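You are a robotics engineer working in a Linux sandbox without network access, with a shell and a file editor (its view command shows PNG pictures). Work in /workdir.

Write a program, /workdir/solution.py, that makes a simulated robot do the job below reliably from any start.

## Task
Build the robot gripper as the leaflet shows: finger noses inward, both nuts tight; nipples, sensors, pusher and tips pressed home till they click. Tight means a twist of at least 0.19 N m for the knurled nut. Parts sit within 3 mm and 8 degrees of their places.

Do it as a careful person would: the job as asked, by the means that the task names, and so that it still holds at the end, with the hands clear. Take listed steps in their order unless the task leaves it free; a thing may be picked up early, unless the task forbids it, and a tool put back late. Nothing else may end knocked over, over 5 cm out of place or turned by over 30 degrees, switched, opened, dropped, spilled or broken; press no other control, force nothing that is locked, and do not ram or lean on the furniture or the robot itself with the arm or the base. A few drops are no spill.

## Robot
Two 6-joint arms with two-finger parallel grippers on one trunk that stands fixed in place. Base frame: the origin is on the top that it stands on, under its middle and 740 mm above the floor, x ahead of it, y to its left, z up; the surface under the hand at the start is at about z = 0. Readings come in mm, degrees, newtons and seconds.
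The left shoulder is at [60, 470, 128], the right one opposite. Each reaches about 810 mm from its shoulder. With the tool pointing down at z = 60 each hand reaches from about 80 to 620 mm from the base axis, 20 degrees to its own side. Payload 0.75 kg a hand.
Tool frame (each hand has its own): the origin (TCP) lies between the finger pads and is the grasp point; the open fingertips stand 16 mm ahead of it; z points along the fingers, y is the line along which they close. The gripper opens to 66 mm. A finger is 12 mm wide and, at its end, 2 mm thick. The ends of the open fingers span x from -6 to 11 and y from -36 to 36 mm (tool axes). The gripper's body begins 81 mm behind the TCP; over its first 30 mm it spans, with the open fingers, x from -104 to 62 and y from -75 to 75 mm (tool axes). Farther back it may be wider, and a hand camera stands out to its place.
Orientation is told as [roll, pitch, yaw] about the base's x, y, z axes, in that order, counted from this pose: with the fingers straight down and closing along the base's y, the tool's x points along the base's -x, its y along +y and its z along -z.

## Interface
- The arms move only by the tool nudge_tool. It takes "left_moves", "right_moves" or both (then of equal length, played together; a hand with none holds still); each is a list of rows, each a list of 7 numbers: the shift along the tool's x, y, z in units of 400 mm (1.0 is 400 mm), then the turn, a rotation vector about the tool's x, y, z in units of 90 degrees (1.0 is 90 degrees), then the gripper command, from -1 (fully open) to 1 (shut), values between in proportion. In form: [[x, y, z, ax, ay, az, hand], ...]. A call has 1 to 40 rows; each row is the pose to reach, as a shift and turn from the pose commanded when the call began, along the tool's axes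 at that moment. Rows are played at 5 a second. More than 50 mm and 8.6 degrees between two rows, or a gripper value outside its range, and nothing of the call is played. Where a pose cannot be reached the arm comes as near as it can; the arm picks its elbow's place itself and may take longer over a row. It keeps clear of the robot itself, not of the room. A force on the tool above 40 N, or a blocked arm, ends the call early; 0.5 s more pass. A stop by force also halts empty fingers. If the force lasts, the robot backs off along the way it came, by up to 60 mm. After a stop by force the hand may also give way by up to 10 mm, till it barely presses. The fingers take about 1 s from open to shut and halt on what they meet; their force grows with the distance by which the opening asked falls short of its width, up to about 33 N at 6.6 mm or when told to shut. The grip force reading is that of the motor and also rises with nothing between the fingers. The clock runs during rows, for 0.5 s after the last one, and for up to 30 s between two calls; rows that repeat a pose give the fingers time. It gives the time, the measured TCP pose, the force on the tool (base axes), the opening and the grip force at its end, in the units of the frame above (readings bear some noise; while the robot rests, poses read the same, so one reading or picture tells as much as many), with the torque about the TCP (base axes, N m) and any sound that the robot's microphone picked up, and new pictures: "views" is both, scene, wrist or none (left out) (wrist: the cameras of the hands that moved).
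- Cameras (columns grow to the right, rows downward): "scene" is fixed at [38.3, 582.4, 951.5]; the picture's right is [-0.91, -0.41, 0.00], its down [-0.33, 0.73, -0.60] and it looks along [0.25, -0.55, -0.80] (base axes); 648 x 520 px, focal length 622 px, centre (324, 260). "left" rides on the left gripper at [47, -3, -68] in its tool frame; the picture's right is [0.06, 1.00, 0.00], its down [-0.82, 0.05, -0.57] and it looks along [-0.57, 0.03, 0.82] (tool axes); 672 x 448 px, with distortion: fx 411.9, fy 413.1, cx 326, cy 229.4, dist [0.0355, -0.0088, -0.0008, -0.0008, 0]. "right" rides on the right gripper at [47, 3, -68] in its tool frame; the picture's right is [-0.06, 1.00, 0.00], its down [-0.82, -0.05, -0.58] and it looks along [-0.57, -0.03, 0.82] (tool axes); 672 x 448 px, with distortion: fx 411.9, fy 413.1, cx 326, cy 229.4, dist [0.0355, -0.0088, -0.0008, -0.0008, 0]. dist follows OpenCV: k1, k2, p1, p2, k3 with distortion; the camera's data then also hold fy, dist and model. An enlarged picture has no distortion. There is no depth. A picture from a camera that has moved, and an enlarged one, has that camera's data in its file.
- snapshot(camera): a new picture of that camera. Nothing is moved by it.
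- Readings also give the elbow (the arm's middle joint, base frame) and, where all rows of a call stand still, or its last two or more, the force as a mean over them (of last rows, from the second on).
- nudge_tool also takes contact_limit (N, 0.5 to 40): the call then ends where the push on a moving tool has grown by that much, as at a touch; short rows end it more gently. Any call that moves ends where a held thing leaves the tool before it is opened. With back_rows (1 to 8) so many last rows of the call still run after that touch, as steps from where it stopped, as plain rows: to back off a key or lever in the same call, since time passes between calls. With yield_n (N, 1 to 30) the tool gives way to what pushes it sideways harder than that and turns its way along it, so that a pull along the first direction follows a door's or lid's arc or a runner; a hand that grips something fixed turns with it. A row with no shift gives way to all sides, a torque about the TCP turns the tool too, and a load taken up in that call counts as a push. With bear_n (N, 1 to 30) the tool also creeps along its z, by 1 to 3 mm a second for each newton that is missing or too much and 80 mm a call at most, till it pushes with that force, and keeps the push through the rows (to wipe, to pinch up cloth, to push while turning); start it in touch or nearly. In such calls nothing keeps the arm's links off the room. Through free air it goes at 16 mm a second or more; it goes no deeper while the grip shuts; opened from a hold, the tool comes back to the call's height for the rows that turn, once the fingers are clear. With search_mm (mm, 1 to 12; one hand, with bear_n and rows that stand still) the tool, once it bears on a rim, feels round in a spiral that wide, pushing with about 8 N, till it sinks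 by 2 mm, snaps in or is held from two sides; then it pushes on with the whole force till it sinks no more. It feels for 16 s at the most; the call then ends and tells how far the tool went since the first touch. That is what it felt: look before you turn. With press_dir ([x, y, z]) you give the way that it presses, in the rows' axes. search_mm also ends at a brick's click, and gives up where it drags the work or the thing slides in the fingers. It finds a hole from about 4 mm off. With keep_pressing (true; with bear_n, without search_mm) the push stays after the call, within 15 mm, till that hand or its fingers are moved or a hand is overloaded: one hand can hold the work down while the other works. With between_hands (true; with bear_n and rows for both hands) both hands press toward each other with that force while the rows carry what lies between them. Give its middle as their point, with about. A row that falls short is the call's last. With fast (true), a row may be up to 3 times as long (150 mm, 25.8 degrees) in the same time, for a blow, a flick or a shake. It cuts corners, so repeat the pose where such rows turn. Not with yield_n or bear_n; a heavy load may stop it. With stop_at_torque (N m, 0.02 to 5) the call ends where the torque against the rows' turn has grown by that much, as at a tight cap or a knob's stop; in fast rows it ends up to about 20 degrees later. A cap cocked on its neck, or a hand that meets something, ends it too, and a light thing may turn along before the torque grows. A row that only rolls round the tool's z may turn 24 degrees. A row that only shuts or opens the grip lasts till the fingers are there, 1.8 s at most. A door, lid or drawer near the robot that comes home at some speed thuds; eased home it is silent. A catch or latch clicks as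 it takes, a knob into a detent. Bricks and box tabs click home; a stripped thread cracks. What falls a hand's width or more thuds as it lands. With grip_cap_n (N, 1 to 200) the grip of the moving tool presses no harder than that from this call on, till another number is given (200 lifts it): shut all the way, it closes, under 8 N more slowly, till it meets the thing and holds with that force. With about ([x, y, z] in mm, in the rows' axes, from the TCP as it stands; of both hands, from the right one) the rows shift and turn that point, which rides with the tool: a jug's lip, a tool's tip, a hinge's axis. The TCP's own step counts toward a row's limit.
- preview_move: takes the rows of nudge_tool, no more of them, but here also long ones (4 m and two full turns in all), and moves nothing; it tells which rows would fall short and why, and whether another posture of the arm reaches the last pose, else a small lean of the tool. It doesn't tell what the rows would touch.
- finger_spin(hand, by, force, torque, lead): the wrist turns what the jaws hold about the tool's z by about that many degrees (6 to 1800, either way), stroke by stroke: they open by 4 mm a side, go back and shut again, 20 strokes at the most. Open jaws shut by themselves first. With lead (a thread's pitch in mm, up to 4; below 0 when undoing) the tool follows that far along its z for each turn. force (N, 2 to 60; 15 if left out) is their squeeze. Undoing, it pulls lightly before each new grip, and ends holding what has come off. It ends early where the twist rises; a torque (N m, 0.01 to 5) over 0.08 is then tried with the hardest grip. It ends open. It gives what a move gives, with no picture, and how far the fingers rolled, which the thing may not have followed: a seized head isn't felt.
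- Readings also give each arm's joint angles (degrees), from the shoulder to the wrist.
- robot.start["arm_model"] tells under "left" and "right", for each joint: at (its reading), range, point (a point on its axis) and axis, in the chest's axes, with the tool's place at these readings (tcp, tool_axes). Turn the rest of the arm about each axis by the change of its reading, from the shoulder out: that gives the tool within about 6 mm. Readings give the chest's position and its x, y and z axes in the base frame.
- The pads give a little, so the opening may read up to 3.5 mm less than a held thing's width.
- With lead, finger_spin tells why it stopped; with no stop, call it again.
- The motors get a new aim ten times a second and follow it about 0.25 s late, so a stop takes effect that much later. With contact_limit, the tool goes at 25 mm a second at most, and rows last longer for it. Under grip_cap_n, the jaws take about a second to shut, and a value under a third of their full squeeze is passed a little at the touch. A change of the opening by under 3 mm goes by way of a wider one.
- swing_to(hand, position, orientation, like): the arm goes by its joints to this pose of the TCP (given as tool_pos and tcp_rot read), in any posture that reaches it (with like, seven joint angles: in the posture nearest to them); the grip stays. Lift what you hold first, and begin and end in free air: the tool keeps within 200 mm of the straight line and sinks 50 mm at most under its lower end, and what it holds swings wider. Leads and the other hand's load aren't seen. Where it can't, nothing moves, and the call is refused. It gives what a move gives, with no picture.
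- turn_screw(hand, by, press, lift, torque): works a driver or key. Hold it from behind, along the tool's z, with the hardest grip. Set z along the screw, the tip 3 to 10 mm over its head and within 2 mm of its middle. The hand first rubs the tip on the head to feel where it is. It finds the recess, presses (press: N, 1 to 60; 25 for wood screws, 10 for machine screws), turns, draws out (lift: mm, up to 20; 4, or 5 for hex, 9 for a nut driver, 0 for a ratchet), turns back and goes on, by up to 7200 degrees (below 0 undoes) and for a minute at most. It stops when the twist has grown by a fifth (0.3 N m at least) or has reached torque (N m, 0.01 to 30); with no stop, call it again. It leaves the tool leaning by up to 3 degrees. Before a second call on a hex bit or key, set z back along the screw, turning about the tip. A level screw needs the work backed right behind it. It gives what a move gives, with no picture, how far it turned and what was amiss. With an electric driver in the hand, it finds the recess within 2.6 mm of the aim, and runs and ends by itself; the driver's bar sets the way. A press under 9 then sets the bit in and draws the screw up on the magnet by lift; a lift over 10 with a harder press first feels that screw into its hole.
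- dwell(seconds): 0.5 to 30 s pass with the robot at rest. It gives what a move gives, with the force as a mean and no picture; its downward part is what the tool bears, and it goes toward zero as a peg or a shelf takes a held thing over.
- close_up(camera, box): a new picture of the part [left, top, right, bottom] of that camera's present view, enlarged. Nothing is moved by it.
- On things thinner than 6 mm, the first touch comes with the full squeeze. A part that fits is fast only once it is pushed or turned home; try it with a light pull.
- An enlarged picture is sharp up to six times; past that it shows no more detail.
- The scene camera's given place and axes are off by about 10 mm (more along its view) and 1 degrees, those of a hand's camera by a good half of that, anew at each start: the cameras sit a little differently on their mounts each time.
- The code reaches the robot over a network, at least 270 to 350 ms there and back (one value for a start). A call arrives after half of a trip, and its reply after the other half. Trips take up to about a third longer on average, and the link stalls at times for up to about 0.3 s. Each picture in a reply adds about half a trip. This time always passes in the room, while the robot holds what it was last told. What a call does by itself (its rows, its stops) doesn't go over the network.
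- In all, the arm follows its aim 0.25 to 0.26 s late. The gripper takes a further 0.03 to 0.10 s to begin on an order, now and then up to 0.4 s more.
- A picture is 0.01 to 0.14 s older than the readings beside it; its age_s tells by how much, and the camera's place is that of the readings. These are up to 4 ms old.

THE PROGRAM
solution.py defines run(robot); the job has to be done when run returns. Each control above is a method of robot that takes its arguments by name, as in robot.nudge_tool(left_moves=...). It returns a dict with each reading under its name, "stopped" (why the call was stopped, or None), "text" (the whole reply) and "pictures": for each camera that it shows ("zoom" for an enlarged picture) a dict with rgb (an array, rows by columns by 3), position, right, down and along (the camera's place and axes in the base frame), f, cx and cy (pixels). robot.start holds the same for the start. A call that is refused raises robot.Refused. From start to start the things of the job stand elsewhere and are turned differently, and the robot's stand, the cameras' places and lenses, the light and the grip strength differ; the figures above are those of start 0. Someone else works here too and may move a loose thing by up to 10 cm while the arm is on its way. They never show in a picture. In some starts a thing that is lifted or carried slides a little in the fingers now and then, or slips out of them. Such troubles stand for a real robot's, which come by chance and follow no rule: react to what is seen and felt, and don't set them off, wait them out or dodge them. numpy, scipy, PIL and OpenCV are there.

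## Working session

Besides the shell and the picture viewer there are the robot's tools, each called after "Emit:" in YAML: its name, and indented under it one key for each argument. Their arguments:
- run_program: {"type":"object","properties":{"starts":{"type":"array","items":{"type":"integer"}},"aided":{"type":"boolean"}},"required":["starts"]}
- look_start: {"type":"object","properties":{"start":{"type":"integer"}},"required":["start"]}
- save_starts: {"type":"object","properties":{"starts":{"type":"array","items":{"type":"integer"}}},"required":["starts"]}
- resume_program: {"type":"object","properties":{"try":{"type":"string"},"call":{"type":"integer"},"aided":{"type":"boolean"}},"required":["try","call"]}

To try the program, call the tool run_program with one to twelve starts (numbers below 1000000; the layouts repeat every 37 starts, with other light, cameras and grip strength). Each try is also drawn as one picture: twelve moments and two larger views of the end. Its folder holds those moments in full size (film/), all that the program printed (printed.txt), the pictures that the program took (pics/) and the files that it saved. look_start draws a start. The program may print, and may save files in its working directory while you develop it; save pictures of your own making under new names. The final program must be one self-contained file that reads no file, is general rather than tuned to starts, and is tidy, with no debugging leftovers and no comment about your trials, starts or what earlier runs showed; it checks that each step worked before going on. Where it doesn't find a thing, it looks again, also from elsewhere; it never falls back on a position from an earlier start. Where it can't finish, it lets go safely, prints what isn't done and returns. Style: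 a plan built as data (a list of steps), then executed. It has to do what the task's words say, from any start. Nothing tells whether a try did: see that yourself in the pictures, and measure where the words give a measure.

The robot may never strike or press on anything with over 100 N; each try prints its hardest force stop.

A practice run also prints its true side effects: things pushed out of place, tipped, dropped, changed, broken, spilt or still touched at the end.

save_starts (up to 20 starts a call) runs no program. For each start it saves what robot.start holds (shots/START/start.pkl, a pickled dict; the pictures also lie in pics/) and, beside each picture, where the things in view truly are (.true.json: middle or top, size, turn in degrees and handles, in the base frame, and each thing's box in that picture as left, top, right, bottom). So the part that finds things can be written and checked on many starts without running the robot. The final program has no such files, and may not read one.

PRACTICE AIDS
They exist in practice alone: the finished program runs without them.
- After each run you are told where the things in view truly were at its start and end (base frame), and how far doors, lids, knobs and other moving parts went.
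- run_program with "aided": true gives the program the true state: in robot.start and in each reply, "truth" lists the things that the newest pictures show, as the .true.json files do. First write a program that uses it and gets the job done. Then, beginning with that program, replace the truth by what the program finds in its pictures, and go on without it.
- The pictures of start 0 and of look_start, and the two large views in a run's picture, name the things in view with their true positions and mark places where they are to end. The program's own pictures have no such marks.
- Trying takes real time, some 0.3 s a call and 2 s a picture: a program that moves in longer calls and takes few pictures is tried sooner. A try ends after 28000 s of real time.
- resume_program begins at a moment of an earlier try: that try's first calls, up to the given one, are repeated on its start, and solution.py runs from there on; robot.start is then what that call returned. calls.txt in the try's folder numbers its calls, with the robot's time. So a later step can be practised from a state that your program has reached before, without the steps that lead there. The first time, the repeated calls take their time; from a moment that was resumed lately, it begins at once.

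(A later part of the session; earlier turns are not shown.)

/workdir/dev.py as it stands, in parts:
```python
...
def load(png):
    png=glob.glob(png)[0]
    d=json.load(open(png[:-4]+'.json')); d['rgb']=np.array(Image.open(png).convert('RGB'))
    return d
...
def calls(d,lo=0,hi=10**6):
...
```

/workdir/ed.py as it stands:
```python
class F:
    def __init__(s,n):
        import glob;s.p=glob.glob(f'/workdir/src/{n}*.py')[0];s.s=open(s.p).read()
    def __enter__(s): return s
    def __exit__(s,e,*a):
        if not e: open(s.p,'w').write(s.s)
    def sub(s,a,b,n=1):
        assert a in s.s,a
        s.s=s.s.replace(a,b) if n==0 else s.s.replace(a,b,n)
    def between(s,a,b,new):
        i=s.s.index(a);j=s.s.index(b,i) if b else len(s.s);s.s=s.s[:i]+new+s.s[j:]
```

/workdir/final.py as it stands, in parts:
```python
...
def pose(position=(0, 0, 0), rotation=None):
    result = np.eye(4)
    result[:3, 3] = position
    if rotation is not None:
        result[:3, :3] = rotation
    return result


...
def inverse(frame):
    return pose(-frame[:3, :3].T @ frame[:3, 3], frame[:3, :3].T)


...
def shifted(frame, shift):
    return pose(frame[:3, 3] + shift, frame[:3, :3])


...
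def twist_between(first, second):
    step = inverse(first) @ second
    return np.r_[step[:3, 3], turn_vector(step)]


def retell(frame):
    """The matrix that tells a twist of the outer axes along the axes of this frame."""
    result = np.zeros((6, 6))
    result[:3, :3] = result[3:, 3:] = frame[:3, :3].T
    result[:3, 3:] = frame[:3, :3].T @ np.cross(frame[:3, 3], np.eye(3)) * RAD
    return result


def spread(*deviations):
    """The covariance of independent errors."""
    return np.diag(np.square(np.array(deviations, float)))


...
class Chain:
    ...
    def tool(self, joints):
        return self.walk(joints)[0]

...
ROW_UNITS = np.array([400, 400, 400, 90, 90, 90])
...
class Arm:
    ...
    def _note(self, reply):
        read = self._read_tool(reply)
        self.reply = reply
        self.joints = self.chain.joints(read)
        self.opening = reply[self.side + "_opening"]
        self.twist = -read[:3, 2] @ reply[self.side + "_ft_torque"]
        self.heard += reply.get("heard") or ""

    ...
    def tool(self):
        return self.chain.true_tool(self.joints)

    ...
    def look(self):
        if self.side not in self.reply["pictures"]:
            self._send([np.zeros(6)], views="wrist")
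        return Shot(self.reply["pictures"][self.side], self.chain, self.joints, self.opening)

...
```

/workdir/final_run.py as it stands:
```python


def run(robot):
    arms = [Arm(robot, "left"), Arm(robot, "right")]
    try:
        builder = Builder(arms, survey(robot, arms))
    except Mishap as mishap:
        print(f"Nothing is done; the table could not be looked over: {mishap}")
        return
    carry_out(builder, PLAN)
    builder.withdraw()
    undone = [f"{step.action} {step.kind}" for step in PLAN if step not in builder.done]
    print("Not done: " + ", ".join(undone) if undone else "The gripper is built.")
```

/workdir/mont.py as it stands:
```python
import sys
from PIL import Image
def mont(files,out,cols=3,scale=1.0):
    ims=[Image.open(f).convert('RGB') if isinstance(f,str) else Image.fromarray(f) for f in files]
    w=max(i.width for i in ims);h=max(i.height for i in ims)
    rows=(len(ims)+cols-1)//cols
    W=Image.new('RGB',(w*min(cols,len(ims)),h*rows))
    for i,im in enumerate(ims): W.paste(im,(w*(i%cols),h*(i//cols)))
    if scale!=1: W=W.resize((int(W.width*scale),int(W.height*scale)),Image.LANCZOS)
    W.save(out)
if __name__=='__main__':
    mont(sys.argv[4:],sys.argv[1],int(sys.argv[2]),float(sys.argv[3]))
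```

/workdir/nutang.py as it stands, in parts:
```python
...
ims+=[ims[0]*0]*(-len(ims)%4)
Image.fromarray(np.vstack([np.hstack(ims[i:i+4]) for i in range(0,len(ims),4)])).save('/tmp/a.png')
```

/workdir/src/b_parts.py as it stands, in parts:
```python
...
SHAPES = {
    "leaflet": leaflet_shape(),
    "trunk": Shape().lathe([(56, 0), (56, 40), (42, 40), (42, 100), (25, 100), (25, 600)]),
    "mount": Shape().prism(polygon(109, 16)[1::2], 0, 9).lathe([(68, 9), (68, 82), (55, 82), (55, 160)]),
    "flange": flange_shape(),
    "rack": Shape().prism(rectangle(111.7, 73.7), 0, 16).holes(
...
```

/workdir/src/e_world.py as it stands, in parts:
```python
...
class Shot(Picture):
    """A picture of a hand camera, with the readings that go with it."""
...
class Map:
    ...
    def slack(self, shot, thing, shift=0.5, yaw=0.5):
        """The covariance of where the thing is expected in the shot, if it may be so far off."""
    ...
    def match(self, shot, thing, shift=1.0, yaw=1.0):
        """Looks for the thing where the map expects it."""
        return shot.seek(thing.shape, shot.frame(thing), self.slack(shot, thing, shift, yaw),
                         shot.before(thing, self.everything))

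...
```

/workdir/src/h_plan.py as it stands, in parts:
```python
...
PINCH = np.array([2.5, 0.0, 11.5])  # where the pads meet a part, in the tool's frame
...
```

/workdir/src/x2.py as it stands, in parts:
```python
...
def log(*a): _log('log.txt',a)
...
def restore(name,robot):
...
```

```bash
cd /workdir && cat > q.py <<'E'
from ed import F
with F('f_') as f:
    f.sub('''        reply = self.robot.preview_move(**{self.side + "_moves": [(twist / ROW_UNITS).tolist() + [0.0]]})
        return "no clear posture" in reply["text"]
''','''        try:
            reply = self.robot.preview_move(**{self.side + "_moves": [(twist / ROW_UNITS).tolist() + [0.0]]})
        except self.robot.Refused:
            return True
        return "no clear posture" in reply["text"]
''')
    f.sub('''class Arm:
''','''TROUBLES = Mishap, ValueError  # the latter where a fit or a choice has nothing to go on


class Arm:
''')
with F('i_') as f:
    f.sub('except Mishap as mishap:','except TROUBLES as mishap:',0)
E
python3 q.py; sed -i 's/except Mishap as mishap/except TROUBLES as mishap/' final_run.py; python3 fin.py; cat simjob.py | head -40; (timeout 500 python3 simjob.py 0 13 > /tmp/r1.txt 2>&1 &); timeout 500 python3 simjob.py 23 24 2>&1 | tail -8 | cut -c1-300; cat /tmp/r1.txt | tail -8 | cut -c1-300
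```

```text
lines 2225 unused []
undefined set()
long []
from dev import *
import dev,time
def held_off(s,t):
    hand=apply(t,(0,0,-50))[:2]
    return length(hand)<100 or length(hand-s.chain.shoulder[:2])<148
Arm.is_held_off=held_off
dev.log=lambda *a:0
class Sim(Builder):
    def pick(s,t,c): s.table.things.remove(t);s.trail.append((t.kind,c.arm.side[0],round(c.cost)))
    def set_down(s,g): s.table.things.append(g if lean_of(g.body)>35 else Thing(g.kind,flat_pose(*g.spot,0,yaw_of(g.body))));s.trail[-1]+=(tuple(g.spot.round()),)
    def insert(s,step,g): s.rebuild(step,inverse(s.stack.place)@g.place);s.done.add(step)
    def pinch(s,t,c): s.trail.append(('DRAG',c.arm.side[0],round(c.cost),twist_between(t.place,c.goal.place)[FLAT].round(),round(180-lean_of(t.body@c.grasp))));t.place=c.goal.place;raise StopIteration
    def tighten(s,step):
        spot=apply(s.stack.place,step.seat[:3])+UP*28;arm=min(s.arms,key=lambda a:length(spot-a.chain.shoulder))
        n=len(s.free_rolls(arm,spot));d=length((spot-arm.chain.shoulder)[:2])
        if n<15 or d>560: s.trail.append(('TIGHTEN',n,round(d)))
        if n<5 or d>575: raise Mishap('tighten')
        s.done.add(step)
def job(b):
    s=Sim(b.arms,b.table);s.done=b.done;s.trail=[];tries=Counter()
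    while step:=next((x for x in PLAN if x not in s.done),None):
        tries[step]+=1
        if tries[step]>8: return f'LOOP {step.kind}',s
        try: getattr(s,step.action)(step)
        except StopIteration: pass
        except Mishap as m: return f'FAIL {m}',s
    return 'ok',s
if __name__=='__main__':
    F=pickle.load(open('firsts.pkl','rb'))
    for i in map(int,sys.argv[1:]):
        t=time.time();r,s=job(restore(F[i],None));print(i,r,round(time.time()-t),len(s.trail),[x for x in s.trail if x[0].isupper() or x[2]>14 or x[0] in LARGE and len(x)>3],flush=True)
23 ok 11 23 [('housing', 'l', 5, (170.0, -12.0)), ('guide', 'l', 6, (170.0, -12.0)), ('cover', 'l', 6, (158.0, 24.0))]
24 ok 50 26 [('DRAG', 'l', 26, array([-41.,  17.,  19.]), 24)]
0 ok 14 20 []
```

```bash
cd /workdir && cp final.py solution.py && cat /tmp/r1.txt && grep -n "log(\|st(arm\|save(\|TRUTH" solution.py | head
```

```text
0 ok 14 20 []
832:        logs = np.log((self.colours(mask) + 8) / (self.grey + 8))
834:        expected = np.minimum(logs[:, [hue.argmax()]] + hue.max() - hue, np.log(263 / (self.grey + 8)))
```

Emit:
run_program:
  starts: [74,3723,87,76]

```text
start 74: the program ran to its end; ended at 1617 s after 943 calls; force stops 0; side effects: none; picture: runs/065_start74/film.png
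truly, at the start (base frame, mm): gripper flange middle [291.0, -17.0, 37.0], turned -85.0 degrees; dowel pin middle [92.0, -277.0, 15.0], turned 12.0 degrees; dowel pin middle [209.0, -358.0, 15.0], turned -7.0 degrees; orange cushion ring middle [195.0, 31.0, 5.0], turned -171.0 degrees; yellow housing middle [135.0, 272.0, 12.0], turned -56.0 degrees; piston middle [160.0, -273.0, 24.0], turned -125.0 degrees; blue guide plate middle [211.0, 133.0, 7.0], turned 179.0 degrees; jaw slide middle [388.0, -42.0, 18.0], turned 88.0 degrees; jaw slide middle [347.0, -255.0, 18.0], turned 56.0 degrees; black cover plate middle [407.0, 275.0, 5.0], turned 91.0 degrees; gripper finger middle [405.0, -142.0, 24.0], turned -8.0 degrees; gripper finger middle [346.0, -335.0, 24.0], turned -47.0 degrees; brass hose nipple middle [394.0, -422.0, 17.0], turned -169.0 degrees; brass hose nipple middle [388.0, 28.0, 17.0], turned 100.0 degrees; green sensor middle [323.0, -199.0, 18.0], turned -150.0 degrees; green sensor middle [281.0, -395.0, 18.0], turned -42.0 degrees
truly, at the end (base frame, mm): gripper flange middle [289.0, -18.0, 37.0], turned -86.0 degrees; yellow housing middle [312.0, -17.0, 26.0], turned 94.0 degrees; blue guide plate middle [311.0, -17.0, 45.0], turned 95.0 degrees; jaw slide middle [309.0, 17.0, 60.0], turned 95.0 degrees; black cover plate middle [311.0, -17.0, 56.0], turned 95.0 degrees; gripper finger middle [309.0, 13.0, 86.0], turned -85.0 degrees; gripper finger middle [313.0, -46.0, 86.0], turned 95.0 degrees; brass hose nipple middle [259.0, -42.0, 21.0], turned -85.0 degrees; brass hose nipple middle [256.0, 0.0, 21.0], turned 98.0 degrees; green sensor middle [253.0, 42.0, 22.0], turned -123.0 degrees; green sensor middle [262.0, -84.0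, 22.0], turned -20.0 degrees; knurled nut middle [317.0, -90.0, 70.0], turned 139.0 degrees; knurled nut middle [306.0, 57.0, 70.0], turned 110.0 degrees; white pusher middle [312.0, -18.0, 72.0], turned -26.0 degrees; red finger tip middle [312.0, -38.0, 112.0], turned 21.0 degrees; red finger tip middle [310.0, 5.0, 113.0], turned -106.0 degrees
tighten nut: twist of 0.34 N m
tighten nut: twist of 0.31 N m
The gripper is built.

start 3723: the program ran to its end; ended at 1487 s after 586 calls; force stops 0; side effects: none; picture: runs/065_start3723/film.png
truly, at the start (base frame, mm): gripper flange middle [351.0, -86.0, 37.0], turned 171.0 degrees; dowel pin middle [262.0, 29.0, 15.0], turned -4.0 degrees; dowel pin middle [433.0, -452.0, 15.0], turned 120.0 degrees; orange cushion ring middle [384.0, -192.0, 5.0], turned 149.0 degrees; yellow housing middle [161.0, 171.0, 12.0], turned -177.0 degrees; piston middle [106.0, -148.0, 24.0], turned 147.0 degrees; blue guide plate middle [312.0, 276.0, 7.0], turned 97.0 degrees; jaw slide middle [446.0, -220.0, 18.0], turned -126.0 degrees; jaw slide middle [12.0, -295.0, 18.0], turned -80.0 degrees; black cover plate middle [393.0, 172.0, 5.0], turned -94.0 degrees; gripper finger middle [284.0, 90.0, 24.0], turned 42.0 degrees; gripper finger middle [349.0, -280.0, 24.0], turned -113.0 degrees; brass hose nipple middle [156.0, -239.0, 17.0], turned -175.0 degrees; brass hose nipple middle [219.0, -53.0, 17.0], turned 26.0 degrees; green sensor middle [257.0, -415.0, 18.0], turned 36.0 degrees; green sensor middle [213.0, -126.0, 18.0], turned -135.0 degrees
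truly, at the end (base frame, mm): gripper flange middle [350.0, -87.0, 37.0], turned 171.0 degrees; orange cushion ring middle [346.0, -109.0, 19.0], turned 160.0 degrees; yellow housing middle [161.0, 171.0, 12.0], turned -177.0 degrees; piston middle [106.0, -148.0, 24.0], turned 147.0 degrees; blue guide plate middle [312.0, 276.0, 7.0], turned 97.0 degrees; jaw slide middle [446.0, -220.0, 18.0], turned -126.0 degrees; jaw slide middle [12.0, -295.0, 18.0], turned -80.0 degrees; black cover plate middle [393.0, 172.0, 5.0], turned -94.0 degrees; gripper finger middle [284.0, 90.0, 24.0], turned 42.0 degrees; gripper finger middle [349.0, -280.0, 24.0], turned -113.0 degrees; brass hose nipple middle [334.0, -52.0, 21.0], turned 171.0 degrees; brass hose nipple middle [376.0, -58.0, 21.0], turned 113.0 degrees; green sensor middle [293.0, -45.0, 22.0], turned 88.0 degrees; green sensor middle [417.0, -64.0, 22.0], turned -133.0 degrees; knurled nut middle [396.0, -329.0, 9.0], turned -96.0 degrees; knurled nut middle [419.0, -410.0, 9.0], turned -94.0 degrees
mount pin: the fingers missed the pin
mount pin: the fingers missed the pin
mount pin: the fingers missed the pin
mount pin: the fingers missed the pin
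mount pin: the pin is not where it was
mount pin: no pin is there to be taken
mount pin: no pin is there to be taken
mount pin: no pin is there to be taken
mount pin: no pin is there to be taken
mount pin: no pin is there to be taken
mount pin: no pin is there to be taken
mount pin: no pin is there to be taken
mount pin: no pin is there to be taken
mount pin: no pin is there to be taken
mount pin: no pin is there to be taken
mount pin: no pin is there to be taken
mount pin: no pin is there to be taken
mount pin: no pin is there to be taken
mount pin: no pin is there to be taken
Not done: mount pin, mount housing, mount piston, mount guide, mount slide, mount slide, mount cover, mount pusher, mount nut, tighten nut, mount nut, tighten nut, mount finger, mount finger, mount tip, mount tip

start 87: the program ran to its end; ended at 1702 s after 882 calls; force stops 0; side effects: none; picture: runs/065_start87/film.png
truly, at the start (base frame, mm): gripper flange middle [303.0, 87.0, 37.0], turned -101.0 degrees; dowel pin middle [132.0, 115.0, 15.0], turned -56.0 degrees; dowel pin middle [434.0, -179.0, 15.0], turned -89.0 degrees; orange cushion ring middle [242.0, -47.0, 5.0], turned 36.0 degrees; yellow housing middle [273.0, 342.0, 12.0], turned -94.0 degrees; piston middle [327.0, -92.0, 24.0], turned 158.0 degrees; blue guide plate middle [100.0, 231.0, 7.0], turned -76.0 degrees; jaw slide middle [412.0, 41.0, 18.0], turned 134.0 degrees; jaw slide middle [28.0, -104.0, 18.0], turned 69.0 degrees; black cover plate middle [399.0, 278.0, 5.0], turned -138.0 degrees; gripper finger middle [488.0, -212.0, 24.0], turned 85.0 degrees; gripper finger middle [359.0, -249.0, 24.0], turned -85.0 degrees; brass hose nipple middle [137.0, -127.0, 17.0], turned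 143.0 degrees; brass hose nipple middle [244.0, -372.0, 17.0], turned 75.0 degrees; green sensor middle [127.0, 62.0, 18.0], turned -161.0 degrees; green sensor middle [454.0, -313.0, 18.0], turned -8.0 degrees
truly, at the end (base frame, mm): gripper flange middle [300.0, 90.0, 37.0], turned -100.0 degrees; yellow housing middle [321.0, 86.0, 26.0], turned -100.0 degrees; blue guide plate middle [321.0, 86.0, 45.0], turned -100.0 degrees; jaw slide middle [314.0, 53.0, 60.0], turned 80.0 degrees; black cover plate middle [321.0, 85.0, 56.0], turned 79.0 degrees; gripper finger middle [315.0, 58.0, 86.0], turned 80.0 degrees; gripper finger middle [326.0, 115.0, 86.0], turned -100.0 degrees; brass hose nipple middle [272.0, 117.0, 21.0], turned -160.0 degrees; brass hose nipple middle [264.0, 75.0, 21.0], turned 80.0 degrees; green sensor middle [279.0, 158.0, 22.0], turned -128.0 degrees; green sensor middle [257.0, 34.0, 22.0], turned -79.0 degrees; knurled nut middle [334.0, 159.0, 70.0], turned -25.0 degrees; knurled nut middle [308.0, 13.0, 70.0], turned -178.0 degrees; white pusher middle [321.0, 86.0, 72.0], turned -41.0 degrees; red finger tip middle [325.0, 107.0, 112.0], turned -173.0 degrees; red finger tip middle [316.0, 65.0, 112.0], turned 25.0 degrees
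tighten nut: twist of 0.37 N m
tighten nut: twist of 0.34 N m
The gripper is built.

start 76: the program ran to its end; ended at 1627 s after 818 calls; force stops 0; side effects: none; picture: runs/065_start76/film.png
truly, at the start (base frame, mm): gripper flange middle [345.0, 143.0, 37.0], turned -68.0 degrees; orange cushion ring middle [184.0, 67.0, 5.0], turned -164.0 degrees; yellow housing middle [182.0, 335.0, 12.0], turned -116.0 degrees; piston middle [433.0, -169.0, 24.0], turned -47.0 degrees; blue guide plate middle [321.0, 453.0, 7.0], turned -88.0 degrees; jaw slide middle [320.0, -279.0, 18.0], turned 90.0 degrees; jaw slide middle [143.0, -4.0, 18.0], turned -87.0 degrees; black cover plate middle [508.0, 438.0, 5.0], turned 130.0 degrees; gripper finger middle [513.0, 226.0, 24.0], turned 3.0 degrees; gripper finger middle [529.0, -236.0, 24.0], turned 104.0 degrees; brass hose nipple middle [124.0, -242.0, 17.0], turned -147.0 degrees; brass hose nipple middle [512.0, -112.0, 17.0], turned 137.0 degrees; green sensor middle [412.0, -79.0, 18.0], turned -174.0 degrees; green sensor middle [402.0, -26.0, 18.0], turned 34.0 degrees; knurled nut middle [484.0, 7.0, 9.0], turned 99.0 degrees; knurled nut middle [575.0, -168.0, 9.0], turned 18.0 degrees
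truly, at the end (base frame, mm): gripper flange middle [341.0, 149.0, 37.0], turned -68.0 degrees; yellow housing middle [361.0, 157.0, 26.0], turned -68.0 degrees; blue guide plate middle [361.0, 157.0, 45.0], turned -68.0 degrees; black cover plate middle [361.0, 157.0, 56.0], turned 112.0 degrees; gripper finger middle [351.0, 184.0, 86.0], turned -68.0 degrees; gripper finger middle [372.0, 132.0, 86.0], turned 112.0 degrees; brass hose nipple middle [319.0, 118.0, 21.0], turned -69.0 degrees; brass hose nipple middle [303.0, 157.0, 21.0], turned 173.0 degrees; green sensor middle [335.0, 79.0, 22.0], turned -123.0 degrees; green sensor middle [288.0, 196.0, 22.0], turned 102.0 degrees; knurled nut middle [334.0, 226.0, 70.0], turned 79.0 degrees; knurled nut middle [389.0, 89.0, 70.0], turned 80.0 degrees; white pusher middle [360.0, 157.0, 72.0], turned 95.0 degrees; red finger tip middle [369.0, 139.0, 112.0], turned 23.0 degrees; red finger tip middle [353.0, 177.0, 112.0], turned 116.0 degrees; pin holder middle [290.0, -95.0, 8.0], turned -90.0 degrees
tighten nut: twist of 0.36 N m
tighten nut: twist of 0.35 N m
The gripper is built.
```

```bash
cd /workdir && ls runs/065_start3723/pics | grep png | tr '\n' ' ' | cut -c1-1800; echo; head -c 600 runs/065_start3723/pics/$(ls runs/065_start3723/pics | grep json | sed -n 70p); sed -n 150,160p runs/065_start3723/calls.txt
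```

```text
000_left.png 000_right.png 000_scene.png 003_scene.png 004_left.png 006_left.png 009_left.png 011_left.png 014_left.png 016_left.png 019_left.png 021_left.png 024_left.png 026_left.png 029_left.png 031_left.png 034_left.png 036_left.png 039_left.png 041_right.png 044_right.png 046_right.png 049_right.png 051_right.png 054_right.png 056_right.png 059_right.png 061_right.png 064_right.png 067_right.png 069_right.png 072_right.png 074_right.png 076_right.png 082_right.png 087_right.png 090_right.png 091_right.png 099_right.png 100_right.png 103_right.png 107_right.png 112_right.png 115_right.png 116_right.png 124_right.png 128_right.png 132_right.png 136_right.png 137_right.png 143_right.png 146_right.png 149_right.png 154_right.png 157_right.png 158_right.png 164_right.png 167_right.png 171_right.png 175_right.png 178_right.png 180_right.png 185_right.png 188_right.png 192_right.png 199_right.png 203_right.png 204_right.png 209_right.png 210_right.png 212_right.png 213_right.png 219_right.png 220_right.png 223_right.png 226_right.png 234_right.png 236_right.png 238_right.png 240_right.png 243_right.png 250_right.png 252_right.png 254_right.png 257_right.png 259_right.png 266_right.png 268_right.png 270_right.png 273_right.png 275_right.png 285_right.png 288_right.png 290_right.png 292_right.png 294_right.png 297_right.png 299_right.png 301_right.png 304_right.png 306_right.png 308_right.png 310_right.png 312_right.png 316_left.png 318_left.png 321_right.png 323_right.png 325_right.png 330_right.png 333_right.png 334_right.png 339_right.png 342_right.png 359_right.png 361_right.png 363_right.png 365_right.png 380_right.png 382_right.png 384_right.png 386_right.png 401_right.png 403_right.png 405_right.png 407_right.png 422_right.png 424_right.png 427_left.png 429_left.png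 

{"position": [342.3, -97.9, 104.7], "right": [0.2721, 0.9618, 0.0319], "down": [0.7682, -0.237, 0.5948], "along": [0.5796, -0.1374, -0.8033], "f": 411.9, "cx": 326.0, "cy": 229.4, "fy": 413.1, "dist": [0.0355, -0.0088, -0.0008, -0.0008, 0], "model": "radial", "age_s": 0.106}150 315.8 s nudge_tool
151 317.9 s nudge_tool
152 320.0 s nudge_tool
153 321.1 s nudge_tool
154 322.6 s nudge_tool
155 323.7 s nudge_tool
156 325.7 s nudge_tool
157 327.2 s nudge_tool
158 328.4 s nudge_tool
159 330.2 s nudge_tool
160 333.1 s nudge_tool
```

```bash
cd /workdir && cat > upics.py <<'E'
from dev import *
d=sys.argv[1];lo,hi=int(sys.argv[2]),int(sys.argv[3]);ims=[]
for f in sorted(glob.glob(f'runs/{d}/pics/*.png'),key=lambda f:int(os.path.basename(f).split('_')[0])):
    n=int(os.path.basename(f).split('_')[0])
    if lo<=n<=hi:
        im=np.array(Image.open(f).convert('RGB'));cv2.putText(im,str(n),(5,440),0,1,(255,255,0),2);ims.append(im)
cols=2 if len(ims)<=4 else 3 if len(ims)<=9 else 4 if len(ims)<=16 else 5
mont(ims[:30],'/tmp/a.png',cols,float(sys.argv[4]) if len(sys.argv)>4 else min(0.8,2.3/cols))
E
python3 upics.py 065_start3723 188 301
```

```text
(no output)
```

View /tmp/a.png

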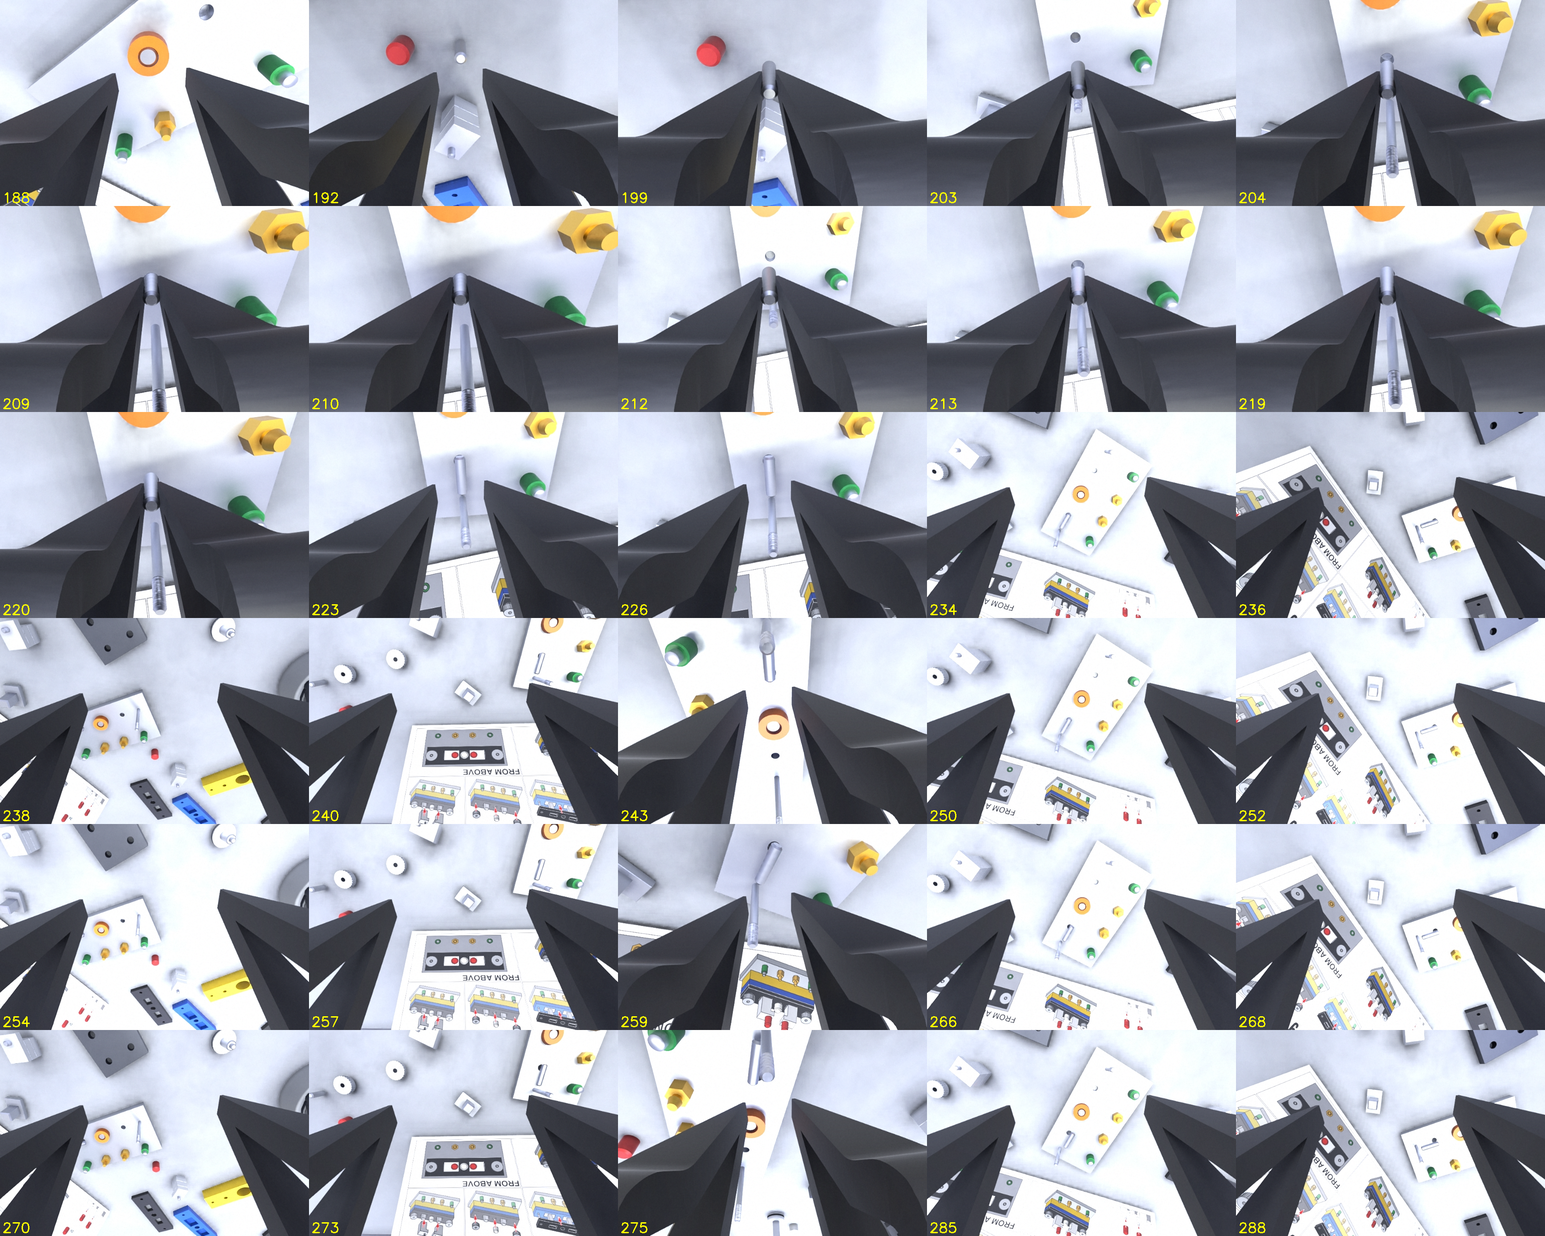

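```bash
cd /workdir && cat > q.py <<'E'
from dev import *
ims=[]
for n in (199,203,204,209,210,212,213,219,220,223):
    d=load(f'runs/065_start3723/pics/{n}_right.png');im=cv2.resize(d['rgb'][80:240,275:385],None,fx=2.8,fy=2.8,interpolation=cv2.INTER_CUBIC)
    cv2.putText(im,str(n),(5,440),0,1,(255,255,0),2);ims.append(im);print(n,d['position'],d['along'])
mont(ims,'/tmp/a.png',5,1)
E
python3 q.py; awk '/STEP 7 mount/,/STEP 9/' runs/064_start3723/log.txt | cut -c1-150; sed -n 136,168p runs/065_start3723/calls.txt | tr '\n' ';'
```

```text
199 [239.0, -7.8, 141.6] [0.2447, 0.5599, -0.7916]
203 [341.7, -93.5, 176.6] [0.584, -0.1582, -0.7962]
204 [341.4, -97.1, 126.3] [0.5848, -0.1438, -0.7983]
209 [342.3, -97.9, 104.8] [0.5794, -0.138, -0.8033]
210 [342.3, -97.9, 104.7] [0.5796, -0.1374, -0.8033]
212 [354.8, -99.7, 176.9] [0.4664, -0.1391, -0.8736]
213 [345.7, -98.1, 133.8] [0.5402, -0.1365, -0.8304]
219 [342.4, -98.4, 116.5] [0.5676, -0.1331, -0.8125]
220 [342.2, -98.6, 116.2] [0.5694, -0.1311, -0.8115]
223 [341.3, -99.8, 156.1] [0.5724, -0.1318, -0.8093]
=== STEP 7 mount pin try 1 call 169 t 321.9
## 169 pin 0 [253. 28.] right direct cost 4.2 lean 0 joints [69. 43. 62. 0. 75. -6.] [48. 31. 83. 0. 66. 57.]
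172 seen pin 0.86 0.85 75 [ 0.08 0.6 -0. 0. -0.01 0.01]
174 r at part miss [-0.5 -1.1 -1.8] [-0.3 -0.3 0.4] F [-0.9, -3.4, 0.8] open 22.7
175 r shut miss [-0.5 -1. -2.7] [-0.2 -0.3 0.5] F [0.5, 3.2, 5.0] open 6.7
176 held 0.96 31 [ 0.23 0.2 -0.01 0.41 -0.65 0. ]
179 held 0.8 31 [-0.02 -0.03 -0.13 -0.13 0.03 0. ]
179 stack 0.89 0.81 361 [ 0.03 0.42 -1.22 0.01 -0.13 0.3 ]
180 held 0.8 31 [-0.06 0.03 -0.12 -0.06 0.09 0.01]
180 stack 0.85 0.79 604 [-0.19 -0.2 -1.44 0.03 0.01 -0.21]
181 r level 7 miss [-1.1 -1.7 -1.9] [-0.4 0.6 -0.1] F [-2.7, -2.9, 0.9] open 6.7
182 r level 3 miss [1.3 1.1 0.9] [ 0.2 0. -0.1] F [0.1, 0.7, 3.1] open 6.7
183 r level -4 miss [1.7 1.4 5. ] [ 0.6 -0.1 -0.1] F [2.4, 4.2, 10.8] open 6.7
184 r recentred miss [ 1.8 1.4 -0.9] [ 0.5 -0.2 -0.1] F [0.9, 2.2, 4.1] open 6.7
185 r rubbed miss [-0.4 -0.1 -2.5] [0.1 0.3 0.2] F [1.3, 1.6, 2.2] open 6.7
186 r down miss [-0.1 0.4 0.9] [-0.1 0.5 0.1] F [-0.2, 0.5, 6.0] open 6.7
187 r pressed 3 miss [-0.1 0.4 0.8] [-0.1 0.5 0.1] F [-3.6, -4.7, 6.4] open 6.7
187 held 0.61 31 [ 0.06 0.1 -0.1 -0. -0. -0. ] SLID 0.71 28 [ 0.53 1.86 -0.92 2.32 -0.65 -0.02]
SEATED 0 [ 1.82 0.06 -0.11]
189 r open pos [ 381.3 -114.4 33.2] F [-1.4, -2.1, -0.9] open 23.8
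190 TRUTH odd pin [ 388. -115. 18.] yaw -87.0 tilt 0
190 stack 0.83 0.81 651 [ 0.1 0.27 -0.99 0.03 -0.06 0.23]
190 seated pin 0.9 52 [-0.29 0.15 0.21 -0.02 -0.01 -0. ]
TRUE pin [ 0.1 -0.3 0. ] 0 102.0 flange [350.0, -87.0, 37.0] 171.0
=== STEP 8 mount pin try 1 call 190 t 362.8
## 190 pin 0 [ 423. -452.] right direct cost 3.9 lean 0 joints [ 3. 12. 113. 0. 54. -12.] [57. 24. 95. 0. 61. 66.]
193 TRUTH odd pin [ 433. -452. 15.] yaw 120.0 tilt 0
193 seen pin 0.86 0.84 76 [ 0.07 0.69 -0.05 -0.06 0. -0.01]
195 r at part miss [-0.6 -1.4 -0.5] [-0.1 0. -0. ] F [0.8, 0.8, 3.3] open 21.6
196 r shut miss [-0.9 -1.8 -1.5] [-0. -0. -0.2] F [1.7, 0.6, 3.3] open 6.7
197 held 0.82 28 [ 0.17 -0.1 -0.1 -0.23 -0.64 -0. ]
200 held 0.88 29 [ 0.05 0.04 -0.13 -0.04 0.08 0. ]
200 stack 0.9 0.85 494 [-0.06 0.24 -1.3 0. -0.03 -0.04]
201 held 0.88 29 [-0.07 -0.01 0. -0.08 0.18 0. ]
201 stack 0.83 0.78 502 [-0.04 -0.37 -0.76 -0.05 -0.04 0.02]
202 r level 7 miss [-0.3 -2.6 -2.8] [-0.9 0.3 -0.1] F [-2.0, -4.9, 2.3] open 6.7
203 r level 3 miss [1.1 0.9 0.5] [-0.1 -0.1 -0.1] F [1.1, -0.7, 2.5] open 6.7
204 r level -4 miss [1.8 2. 4.8] [ 0.2 -0.2 -0. ] F [2.5, 1.6, 10.5] open 6.7
205 r recentred miss [ 0.3 -0.2 -1.7] [-0.4 0.1 -0. ] F [-1.4, -3.8, 0.8] open 6.7
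206 r rubbed miss [-0.7 0.1 -5. ] [-0.5 -0.1 0.3] F [0.2, -0.7, 1.1] open 6.7
207 r down miss [-0.1 0.3 0.8] [-0.5 -0.3 0. ] F [1.4, 0.2, 7.5] open 6.7
208 r pressed 3 miss [-0.1 0.3 0.7] [-0.5 -0.3 0. ] F [1.1, 1.3, 7.2] open 6.7
208 held 0.7 28 [-0.02 -0.14 -0.04 -0.1 0.02 -0.01]
SEATED 0 [-0.16 0.18 0.7 ]
210 r open pos [ 297.4 -101.7 35. ] F [0.0, -0.5, -1.6] open 23.8
211 TRUTH odd pin [ 305. -102. 18.] yaw 95.0 tilt 0
211 stack 0.83 0.72 685 [-0.08 0.25 -0.72 -0.01 -0.01 -0.05]
211 seated pin 0.92 54 [-0.21 0.17 1.16 0.09 -0.06 -0. ]
TRUE pin [ 0.1 -0.1 0. ] 0 -76.0 flange [350.0, -87.0, 37.0] 171.0
=== STEP 9 mount housing try 1 call 211 t 403.6
136 289.8 s nudge_tool;137 291.8 s nudge_tool;138 293.3 s nudge_tool;139 294.5 s nudge_tool;140 296.3 s nudge_tool;141 299.2 s nudge_tool;142 300.7 s swing_to;143 302.9 s nudge_tool;144 304.8 s nudge_tool;145 306.1 s nudge_tool;146 308.6 s nudge_tool;147 310.4 s nudge_tool;148 312.7 s nudge_tool;149 313.9 s swing_to;150 315.8 s nudge_tool;151 317.9 s nudge_tool;152 320.0 s nudge_tool;153 321.1 s nudge_tool;154 322.6 s nudge_tool;155 323.7 s nudge_tool;156 325.7 s nudge_tool;157 327.2 s nudge_tool;158 328.4 s nudge_tool;159 330.2 s nudge_tool;160 333.1 s nudge_tool;161 334.9 s swing_to;162 337.1 s nudge_tool;163 339.0 s nudge_tool;164 340.4 s nudge_tool;165 341.7 s nudge_tool;166 343.3 s nudge_tool;167 344.7 s nudge_tool;168 346.1 s nudge_tool;
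```

View /tmp/a.png

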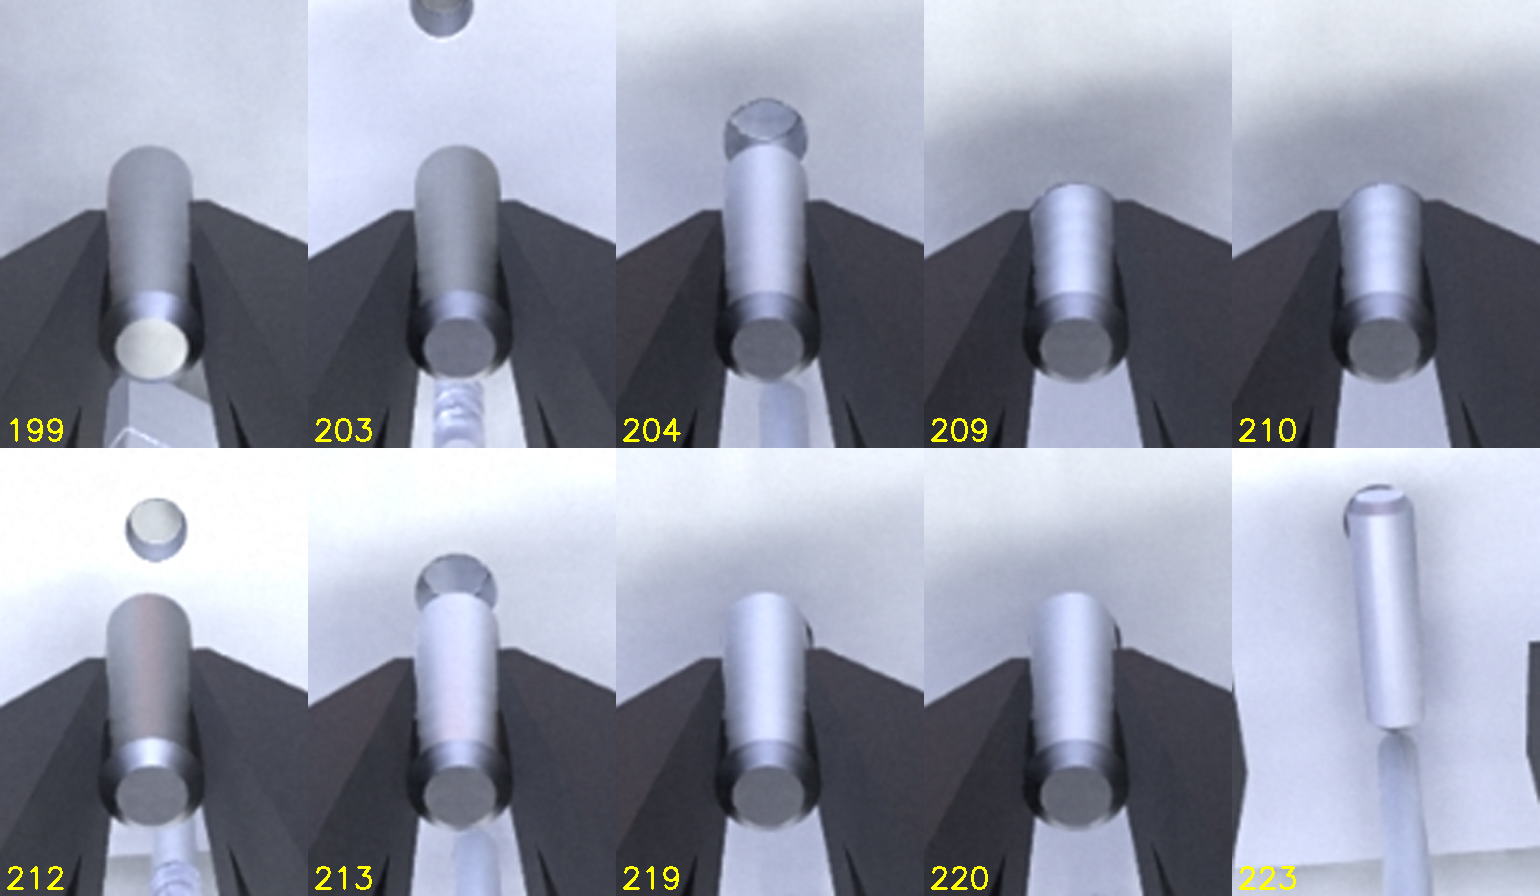

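```bash
cd /workdir && cat > q.py <<'E'
import glob,re,collections
acc=collections.defaultdict(list);tot=collections.Counter()
for f in sorted(glob.glob('runs/0[4-6]*/log.txt')):
    L=open(f).read().split('\n')
    if not L[0].startswith('SURVEY'): continue
    kind=None
    for i,l in enumerate(L):
        if l.startswith('=== STEP'): kind=l.split()[4]
        m=re.match(r'(\d+) held ([\d.]+) (\d+) \[.*?\]( SLID ([\d.]+) (\d+) (\[.*\]))?',l)
        if m and not(kind=='pusher' and f[5:-8] in('057_start56','064_start3723','064_start87')):
            pr='pressed' in L[i-1] or 'pressed' in L[i-2] and 'TRUTH' in L[i-1]
            tot[kind,pr]+=1
            if m[4] and float(m[5])>float(m[2])+0.08: acc[kind,pr].append((f[5:8]+f[14:-8],m[1],m[2],m[3],m[5],m[6],m[7],L[i+1][:34]))
print({k:(len(acc[k]),tot[k]) for k in sorted(tot)})
for k in [('pin',True),('pin',False),('sensor',True),('nipple',True),('tip',True),('pusher',True)]:
    print(k)
    for r in acc[k][:14]: print('  ',*r)
E
python3 q.py
```

```text
{('cover', False): (4, 246), ('cover', True): (1, 60), ('finger', False): (36, 425), ('finger', True): (0, 110), ('guide', False): (4, 238), ('guide', True): (1, 58), ('housing', False): (5, 243), ('housing', True): (0, 58), ('nipple', False): (8, 502), ('nipple', True): (0, 84), ('nut', False): (9, 442), ('nut', True): (0, 114), ('pin', False): (12, 467), ('pin', True): (17, 133), ('piston', False): (5, 217), ('piston', True): (0, 58), ('pusher', False): (9, 231), ('pusher', True): (0, 10), ('ring', False): (1, 262), ('ring', True): (1, 63), ('sensor', False): (7, 460), ('sensor', True): (4, 67), ('slide', False): (22, 428), ('slide', True): (0, 117), ('tip', False): (15, 444), ('tip', True): (0, 55)}
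('pin', True)
   04513 284 0.5 32 0.62 25 [ 0.35 -1.54 2.89 -5.84 -1.36 0.03] 285 l pressed 7 miss [-0.7 -1.8 2.
   04618 197 0.45 44 0.54 67 [-0.74 -0.51 2.66 -1.06 3.25 -0.04] 198 r pressed 7 miss [-0.2 -1.4 3.
   05349 205 0.6 56 0.69 57 [ 1.09 1.56 -0.14 2.49 -1.9 0.26] SEATED 0 [-1.36 0.79 -0.55]
   05349 226 0.5 56 0.7 57 [ 0.24 -2.03 0.69 -6.44 -0.98 0.55] SEATED 0 [ 0.24 -0.01 1.76]
   05638 301 0.57 31 0.68 33 [-0.63 -1.75 5.97 -2.05 0.33 -0.13] 302 l pressed 7 miss [ 0.4 -1.5 5.
   05638 302 0.56 32 0.71 28 [ 0.21 0.3 -5.22 -2.36 0.85 0.15] SEATED 0 [ 0.42 -1.39 0.33]
   05642 307 0.49 45 0.68 47 [ 1. 0.48 -0.24 0.87 -1.41 0.13] SEATED 0 [-0.58 -0.48 -0.7 ]
   05653 308 0.72 39 0.88 37 [-0.41 -1.81 -1.27 -2.16 0.5 0.03] SEATED 0 [ 0.66 -1.39 -0.38]
   05655 215 0.5 49 0.6 55 [-0.71 -1.14 -3.02 -1.05 0.56 -0.16] SEATED 0 [ 0.53 -1.15 -2.2 ]
   05755 247 0.5 51 0.61 58 [-0.12 -0.51 -9.33 -1.33 0.16 0.09] SEATED 0 [-1.22 -2.03 -9.25]
   05755 267 0.42 47 0.56 37 [ 1.34 0.03 2.57 -0.01 -3.06 0.02] 268 r pressed 7 miss [-0.4 0.1 4.1
   05755 276 0.54 43 0.65 57 [-0.69 -1.01 -8.93 -0.96 1.24 -0.24] SEATED 1 [ 1.18 -0.66 -8.26]
   0643723 187 0.61 31 0.71 28 [ 0.53 1.86 -0.92 2.32 -0.65 -0.02] SEATED 0 [ 1.82 0.06 -0.11]
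   06456 267 0.56 30 0.67 29 [ 1.11 0.01 -0.46 0.01 -1.67 0. ] SEATED 0 [-0.04 -0.77 -0.72]
('pin', False)
   04513 287 0.54 25 0.93 34 [-0.26 1.87 -2.2 5.37 1.08 0.1 ] 287 stack 0.89 0.85 588 [ 0.11 0.1
   04513 308 0.86 67 0.95 66 [-1.07 -0.28 2.1 0.05 -0.22 0.01] 311 held 0.93 67 [-0.04 -0.08 -0.0
   04618 191 0.83 59 0.91 46 [ 0.45 0.1 -1.14 -0.28 0.66 0.04] 191 stack 0.9 0.86 427 [ 0.04 -0.4
   04618 200 0.63 71 0.91 44 [ 1.22 0.38 -2.98 0.98 -3.74 0.04] 200 stack 0.91 0.83 464 [ 0.09 0.5
   05026 204 0.62 39 0.95 41 [ 2.36 2.35 3.49 5.2 -5.41 -0.03] 204 stack 0.9 0.84 487 [-0.77 0.03
   05351 310 0.86 27 0.96 26 [ 0.28 0.03 2.03 -0.33 0.37 -0.03] 313 held 0.92 27 [ 0.01 -0.05 0.01
   05653 263 0.75 46 0.85 49 [ 0.27 -0.34 -2.31 0.33 -0.63 -0.01] 266 held 0.87 48 [-0.05 0.01 0.13 
   05655 205 0.85 44 0.94 50 [ 1.63 0.5 -2.26 0.38 -0.55 -0.1 ] 208 held 0.9 50 [-0.09 -0.01 0.03 
   05753 256 0.7 43 0.78 44 [ 0.16 -0.36 -2.25 0.4 -0.43 0.04] 259 held 0.78 42 [ 0.1 -0.1 -0.16 
   05755 257 0.87 44 0.96 49 [ 1.08 -0.15 -2.36 -0.36 -0.77 0.15] 260 held 0.87 45 [-0.27 0.07 -0.29
   05755 270 0.33 38 0.83 44 [-0.61 0.18 -2.91 0.15 1.61 0.08] 270 stack 0.85 0.78 617 [ 0.73 0.3
   05763 189 0.76 31 0.87 42 [ 0.12 -0.03 2.39 -0.79 -0.06 -0.01] 192 held 0.89 42 [ 0.04 -0.01 -0.0
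('sensor', True)
   04510 192 0.4 123 0.74 118 [-0.43 0.04 3.22 0.04 -0.05 0.01] 194 r open pos [252.2 -1.9 32.6] F
   0455 125 0.41 116 0.68 116 [-0.12 -0.39 3.27 -0.42 0.21 0. ] 127 l open pos [175.9 126.5 32.6] 
   05323 117 0.44 105 0.61 105 [-0.2 -0.22 -1.71 -0.28 -0.56 0. ] 118 r pressed 14 miss [-1.1 -1.5 -
   05323 119 0.45 102 0.74 100 [ 1.24 0.48 2.32 0.79 -2.12 -0.02] SEATED 0 [ 0.28 0.6 -0.21]
('nipple', True)
('tip', True)
('pusher', True)
```

```bash
cd /workdir && cat > q.py <<'E'
from dev import *
import re
out=[]
for f in sorted(glob.glob('runs/0[4-6]*/log.txt')):
    L=open(f).read().split('\n');d=f[5:-8]
    if not L[0].startswith('SURVEY'): continue
    want={};kind=None
    ms=sorted(int(os.path.basename(x)[1:-4]) for x in glob.glob(f'runs/{d}/m*.pkl'))
    for l in L:
        if l.startswith('=== STEP'): kind=l.split()[4]
        if re.match(r'\d+ . pressed',l) and kind in('pin','sensor','nipple'):
            n=int(l.split()[0]);want[n]=(kind,max(m for m in ms if m<n))
    fh=open(f'runs/{d}/calls.pkl','rb')
    while want:
        try: n,name,k,r=pickle.load(fh)
        except Exception: break
        if n in want:
            kind,m=want.pop(n)
            if r['pictures']: r.pop('truth',None);out.append((d,n,kind,m,r))
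pickle.dump(out,open('/tmp/pressed.pkl','wb'));print(Counter(o[2] for o in out))
E
python3 q.py; cat > q.py <<'E'
from dev import *
import dev
D=pickle.load(open('/tmp/pressed.pkl','rb'))
def hold(b,shot,others):
    arm,mount=b.arm,b.arm.chain.mount
    lever=retell(pose(-PINCH)@arm.held)
    def fit(slide,slack):
        frame=inverse(mount)@shifted(arm.held,-slide*arm.tool[2,:3])
        return shot.fit(SHAPES[arm.part.kind],frame,lever@slack@lever.T,(10,6,4,2.5,1.5),others)
    m=fit(0,spread(1,.4,.5,1,2,1));s=max((fit(x,spread(2,.4,1.5,1,5,2)) for x in(-6,-3,0,3,6,9)),key=lambda o:o.evidence)
    return [(round(x.quality,2),len(x.points),twist_between(arm.held,mount@x.frame).round(1)) for x in(m,s)]
R=[]
for d,n,kind,m,r in D:
    b=restore(f'runs/{d}/m{m}.pkl',None)
    for p in r['pictures'].values(): p['rgb']=cv2.imdecode(p['rgb'],1)
    b.arm._note(r);s=b.arm.look()
    R.append((d,n,kind,hold(b,s,()),hold(b,s,[(SHAPES['flange'],s.frame(b.stack))])));r['pictures']={}
pickle.dump(R,open('/tmp/R.pkl','wb'))
for kind in('pin','sensor','nipple'):
    for v in(3,4):
        X=[r for r in R if r[2]==kind];ch=[r[v][int(r[v][1][0]>r[v][0][0]+.08)] for r in X]
        print(kind,v,'q',np.percentile([r[v][0][0] for r in X],[0,10,50]),'n',np.percentile([r[v][0][1] for r in X],[0,10,50]),'rms',np.sqrt(np.mean([c[2]**2 for c in ch],0)),'max',np.max([abs(c[2]) for c in ch],0))
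        if v==4:
            for r in X:
                if r[v][1][0]>r[v][0][0]+.08: print('   ',r[0],r[1],*r[v][0],'|',*r[v][1])
E
python3 q.py
```

```text
Counter({'pin': 133, 'nipple': 84, 'sensor': 67})Traceback (most recent call last):
  File "/workdir/src/f_arm.py", line 60, in _send
    self._check(self.robot.nudge_tool(**{self.side + "_moves": rows}, **options))
                ^^^^^^^^^^^^^^^^^^^^^
AttributeError: 'NoneType' object has no attribute 'nudge_tool'

During handling of the above exception, another exception occurred:

Traceback (most recent call last):
  File "/workdir/q.py", line 16, in <module>
    b.arm._note(r);s=b.arm.look()
                     ~~~~~~~~~~^^
  File "/workdir/src/f_arm.py", line 218, in look
    self._send([np.zeros(6)], views="wrist")
    ~~~~~~~~~~^^^^^^^^^^^^^^^^^^^^^^^^^^^^^^
  File "/workdir/src/f_arm.py", line 61, in _send
    except self.robot.Refused as refusal:
           ^^^^^^^^^^^^^^^^^^
AttributeError: 'NoneType' object has no attribute 'Refused'
```

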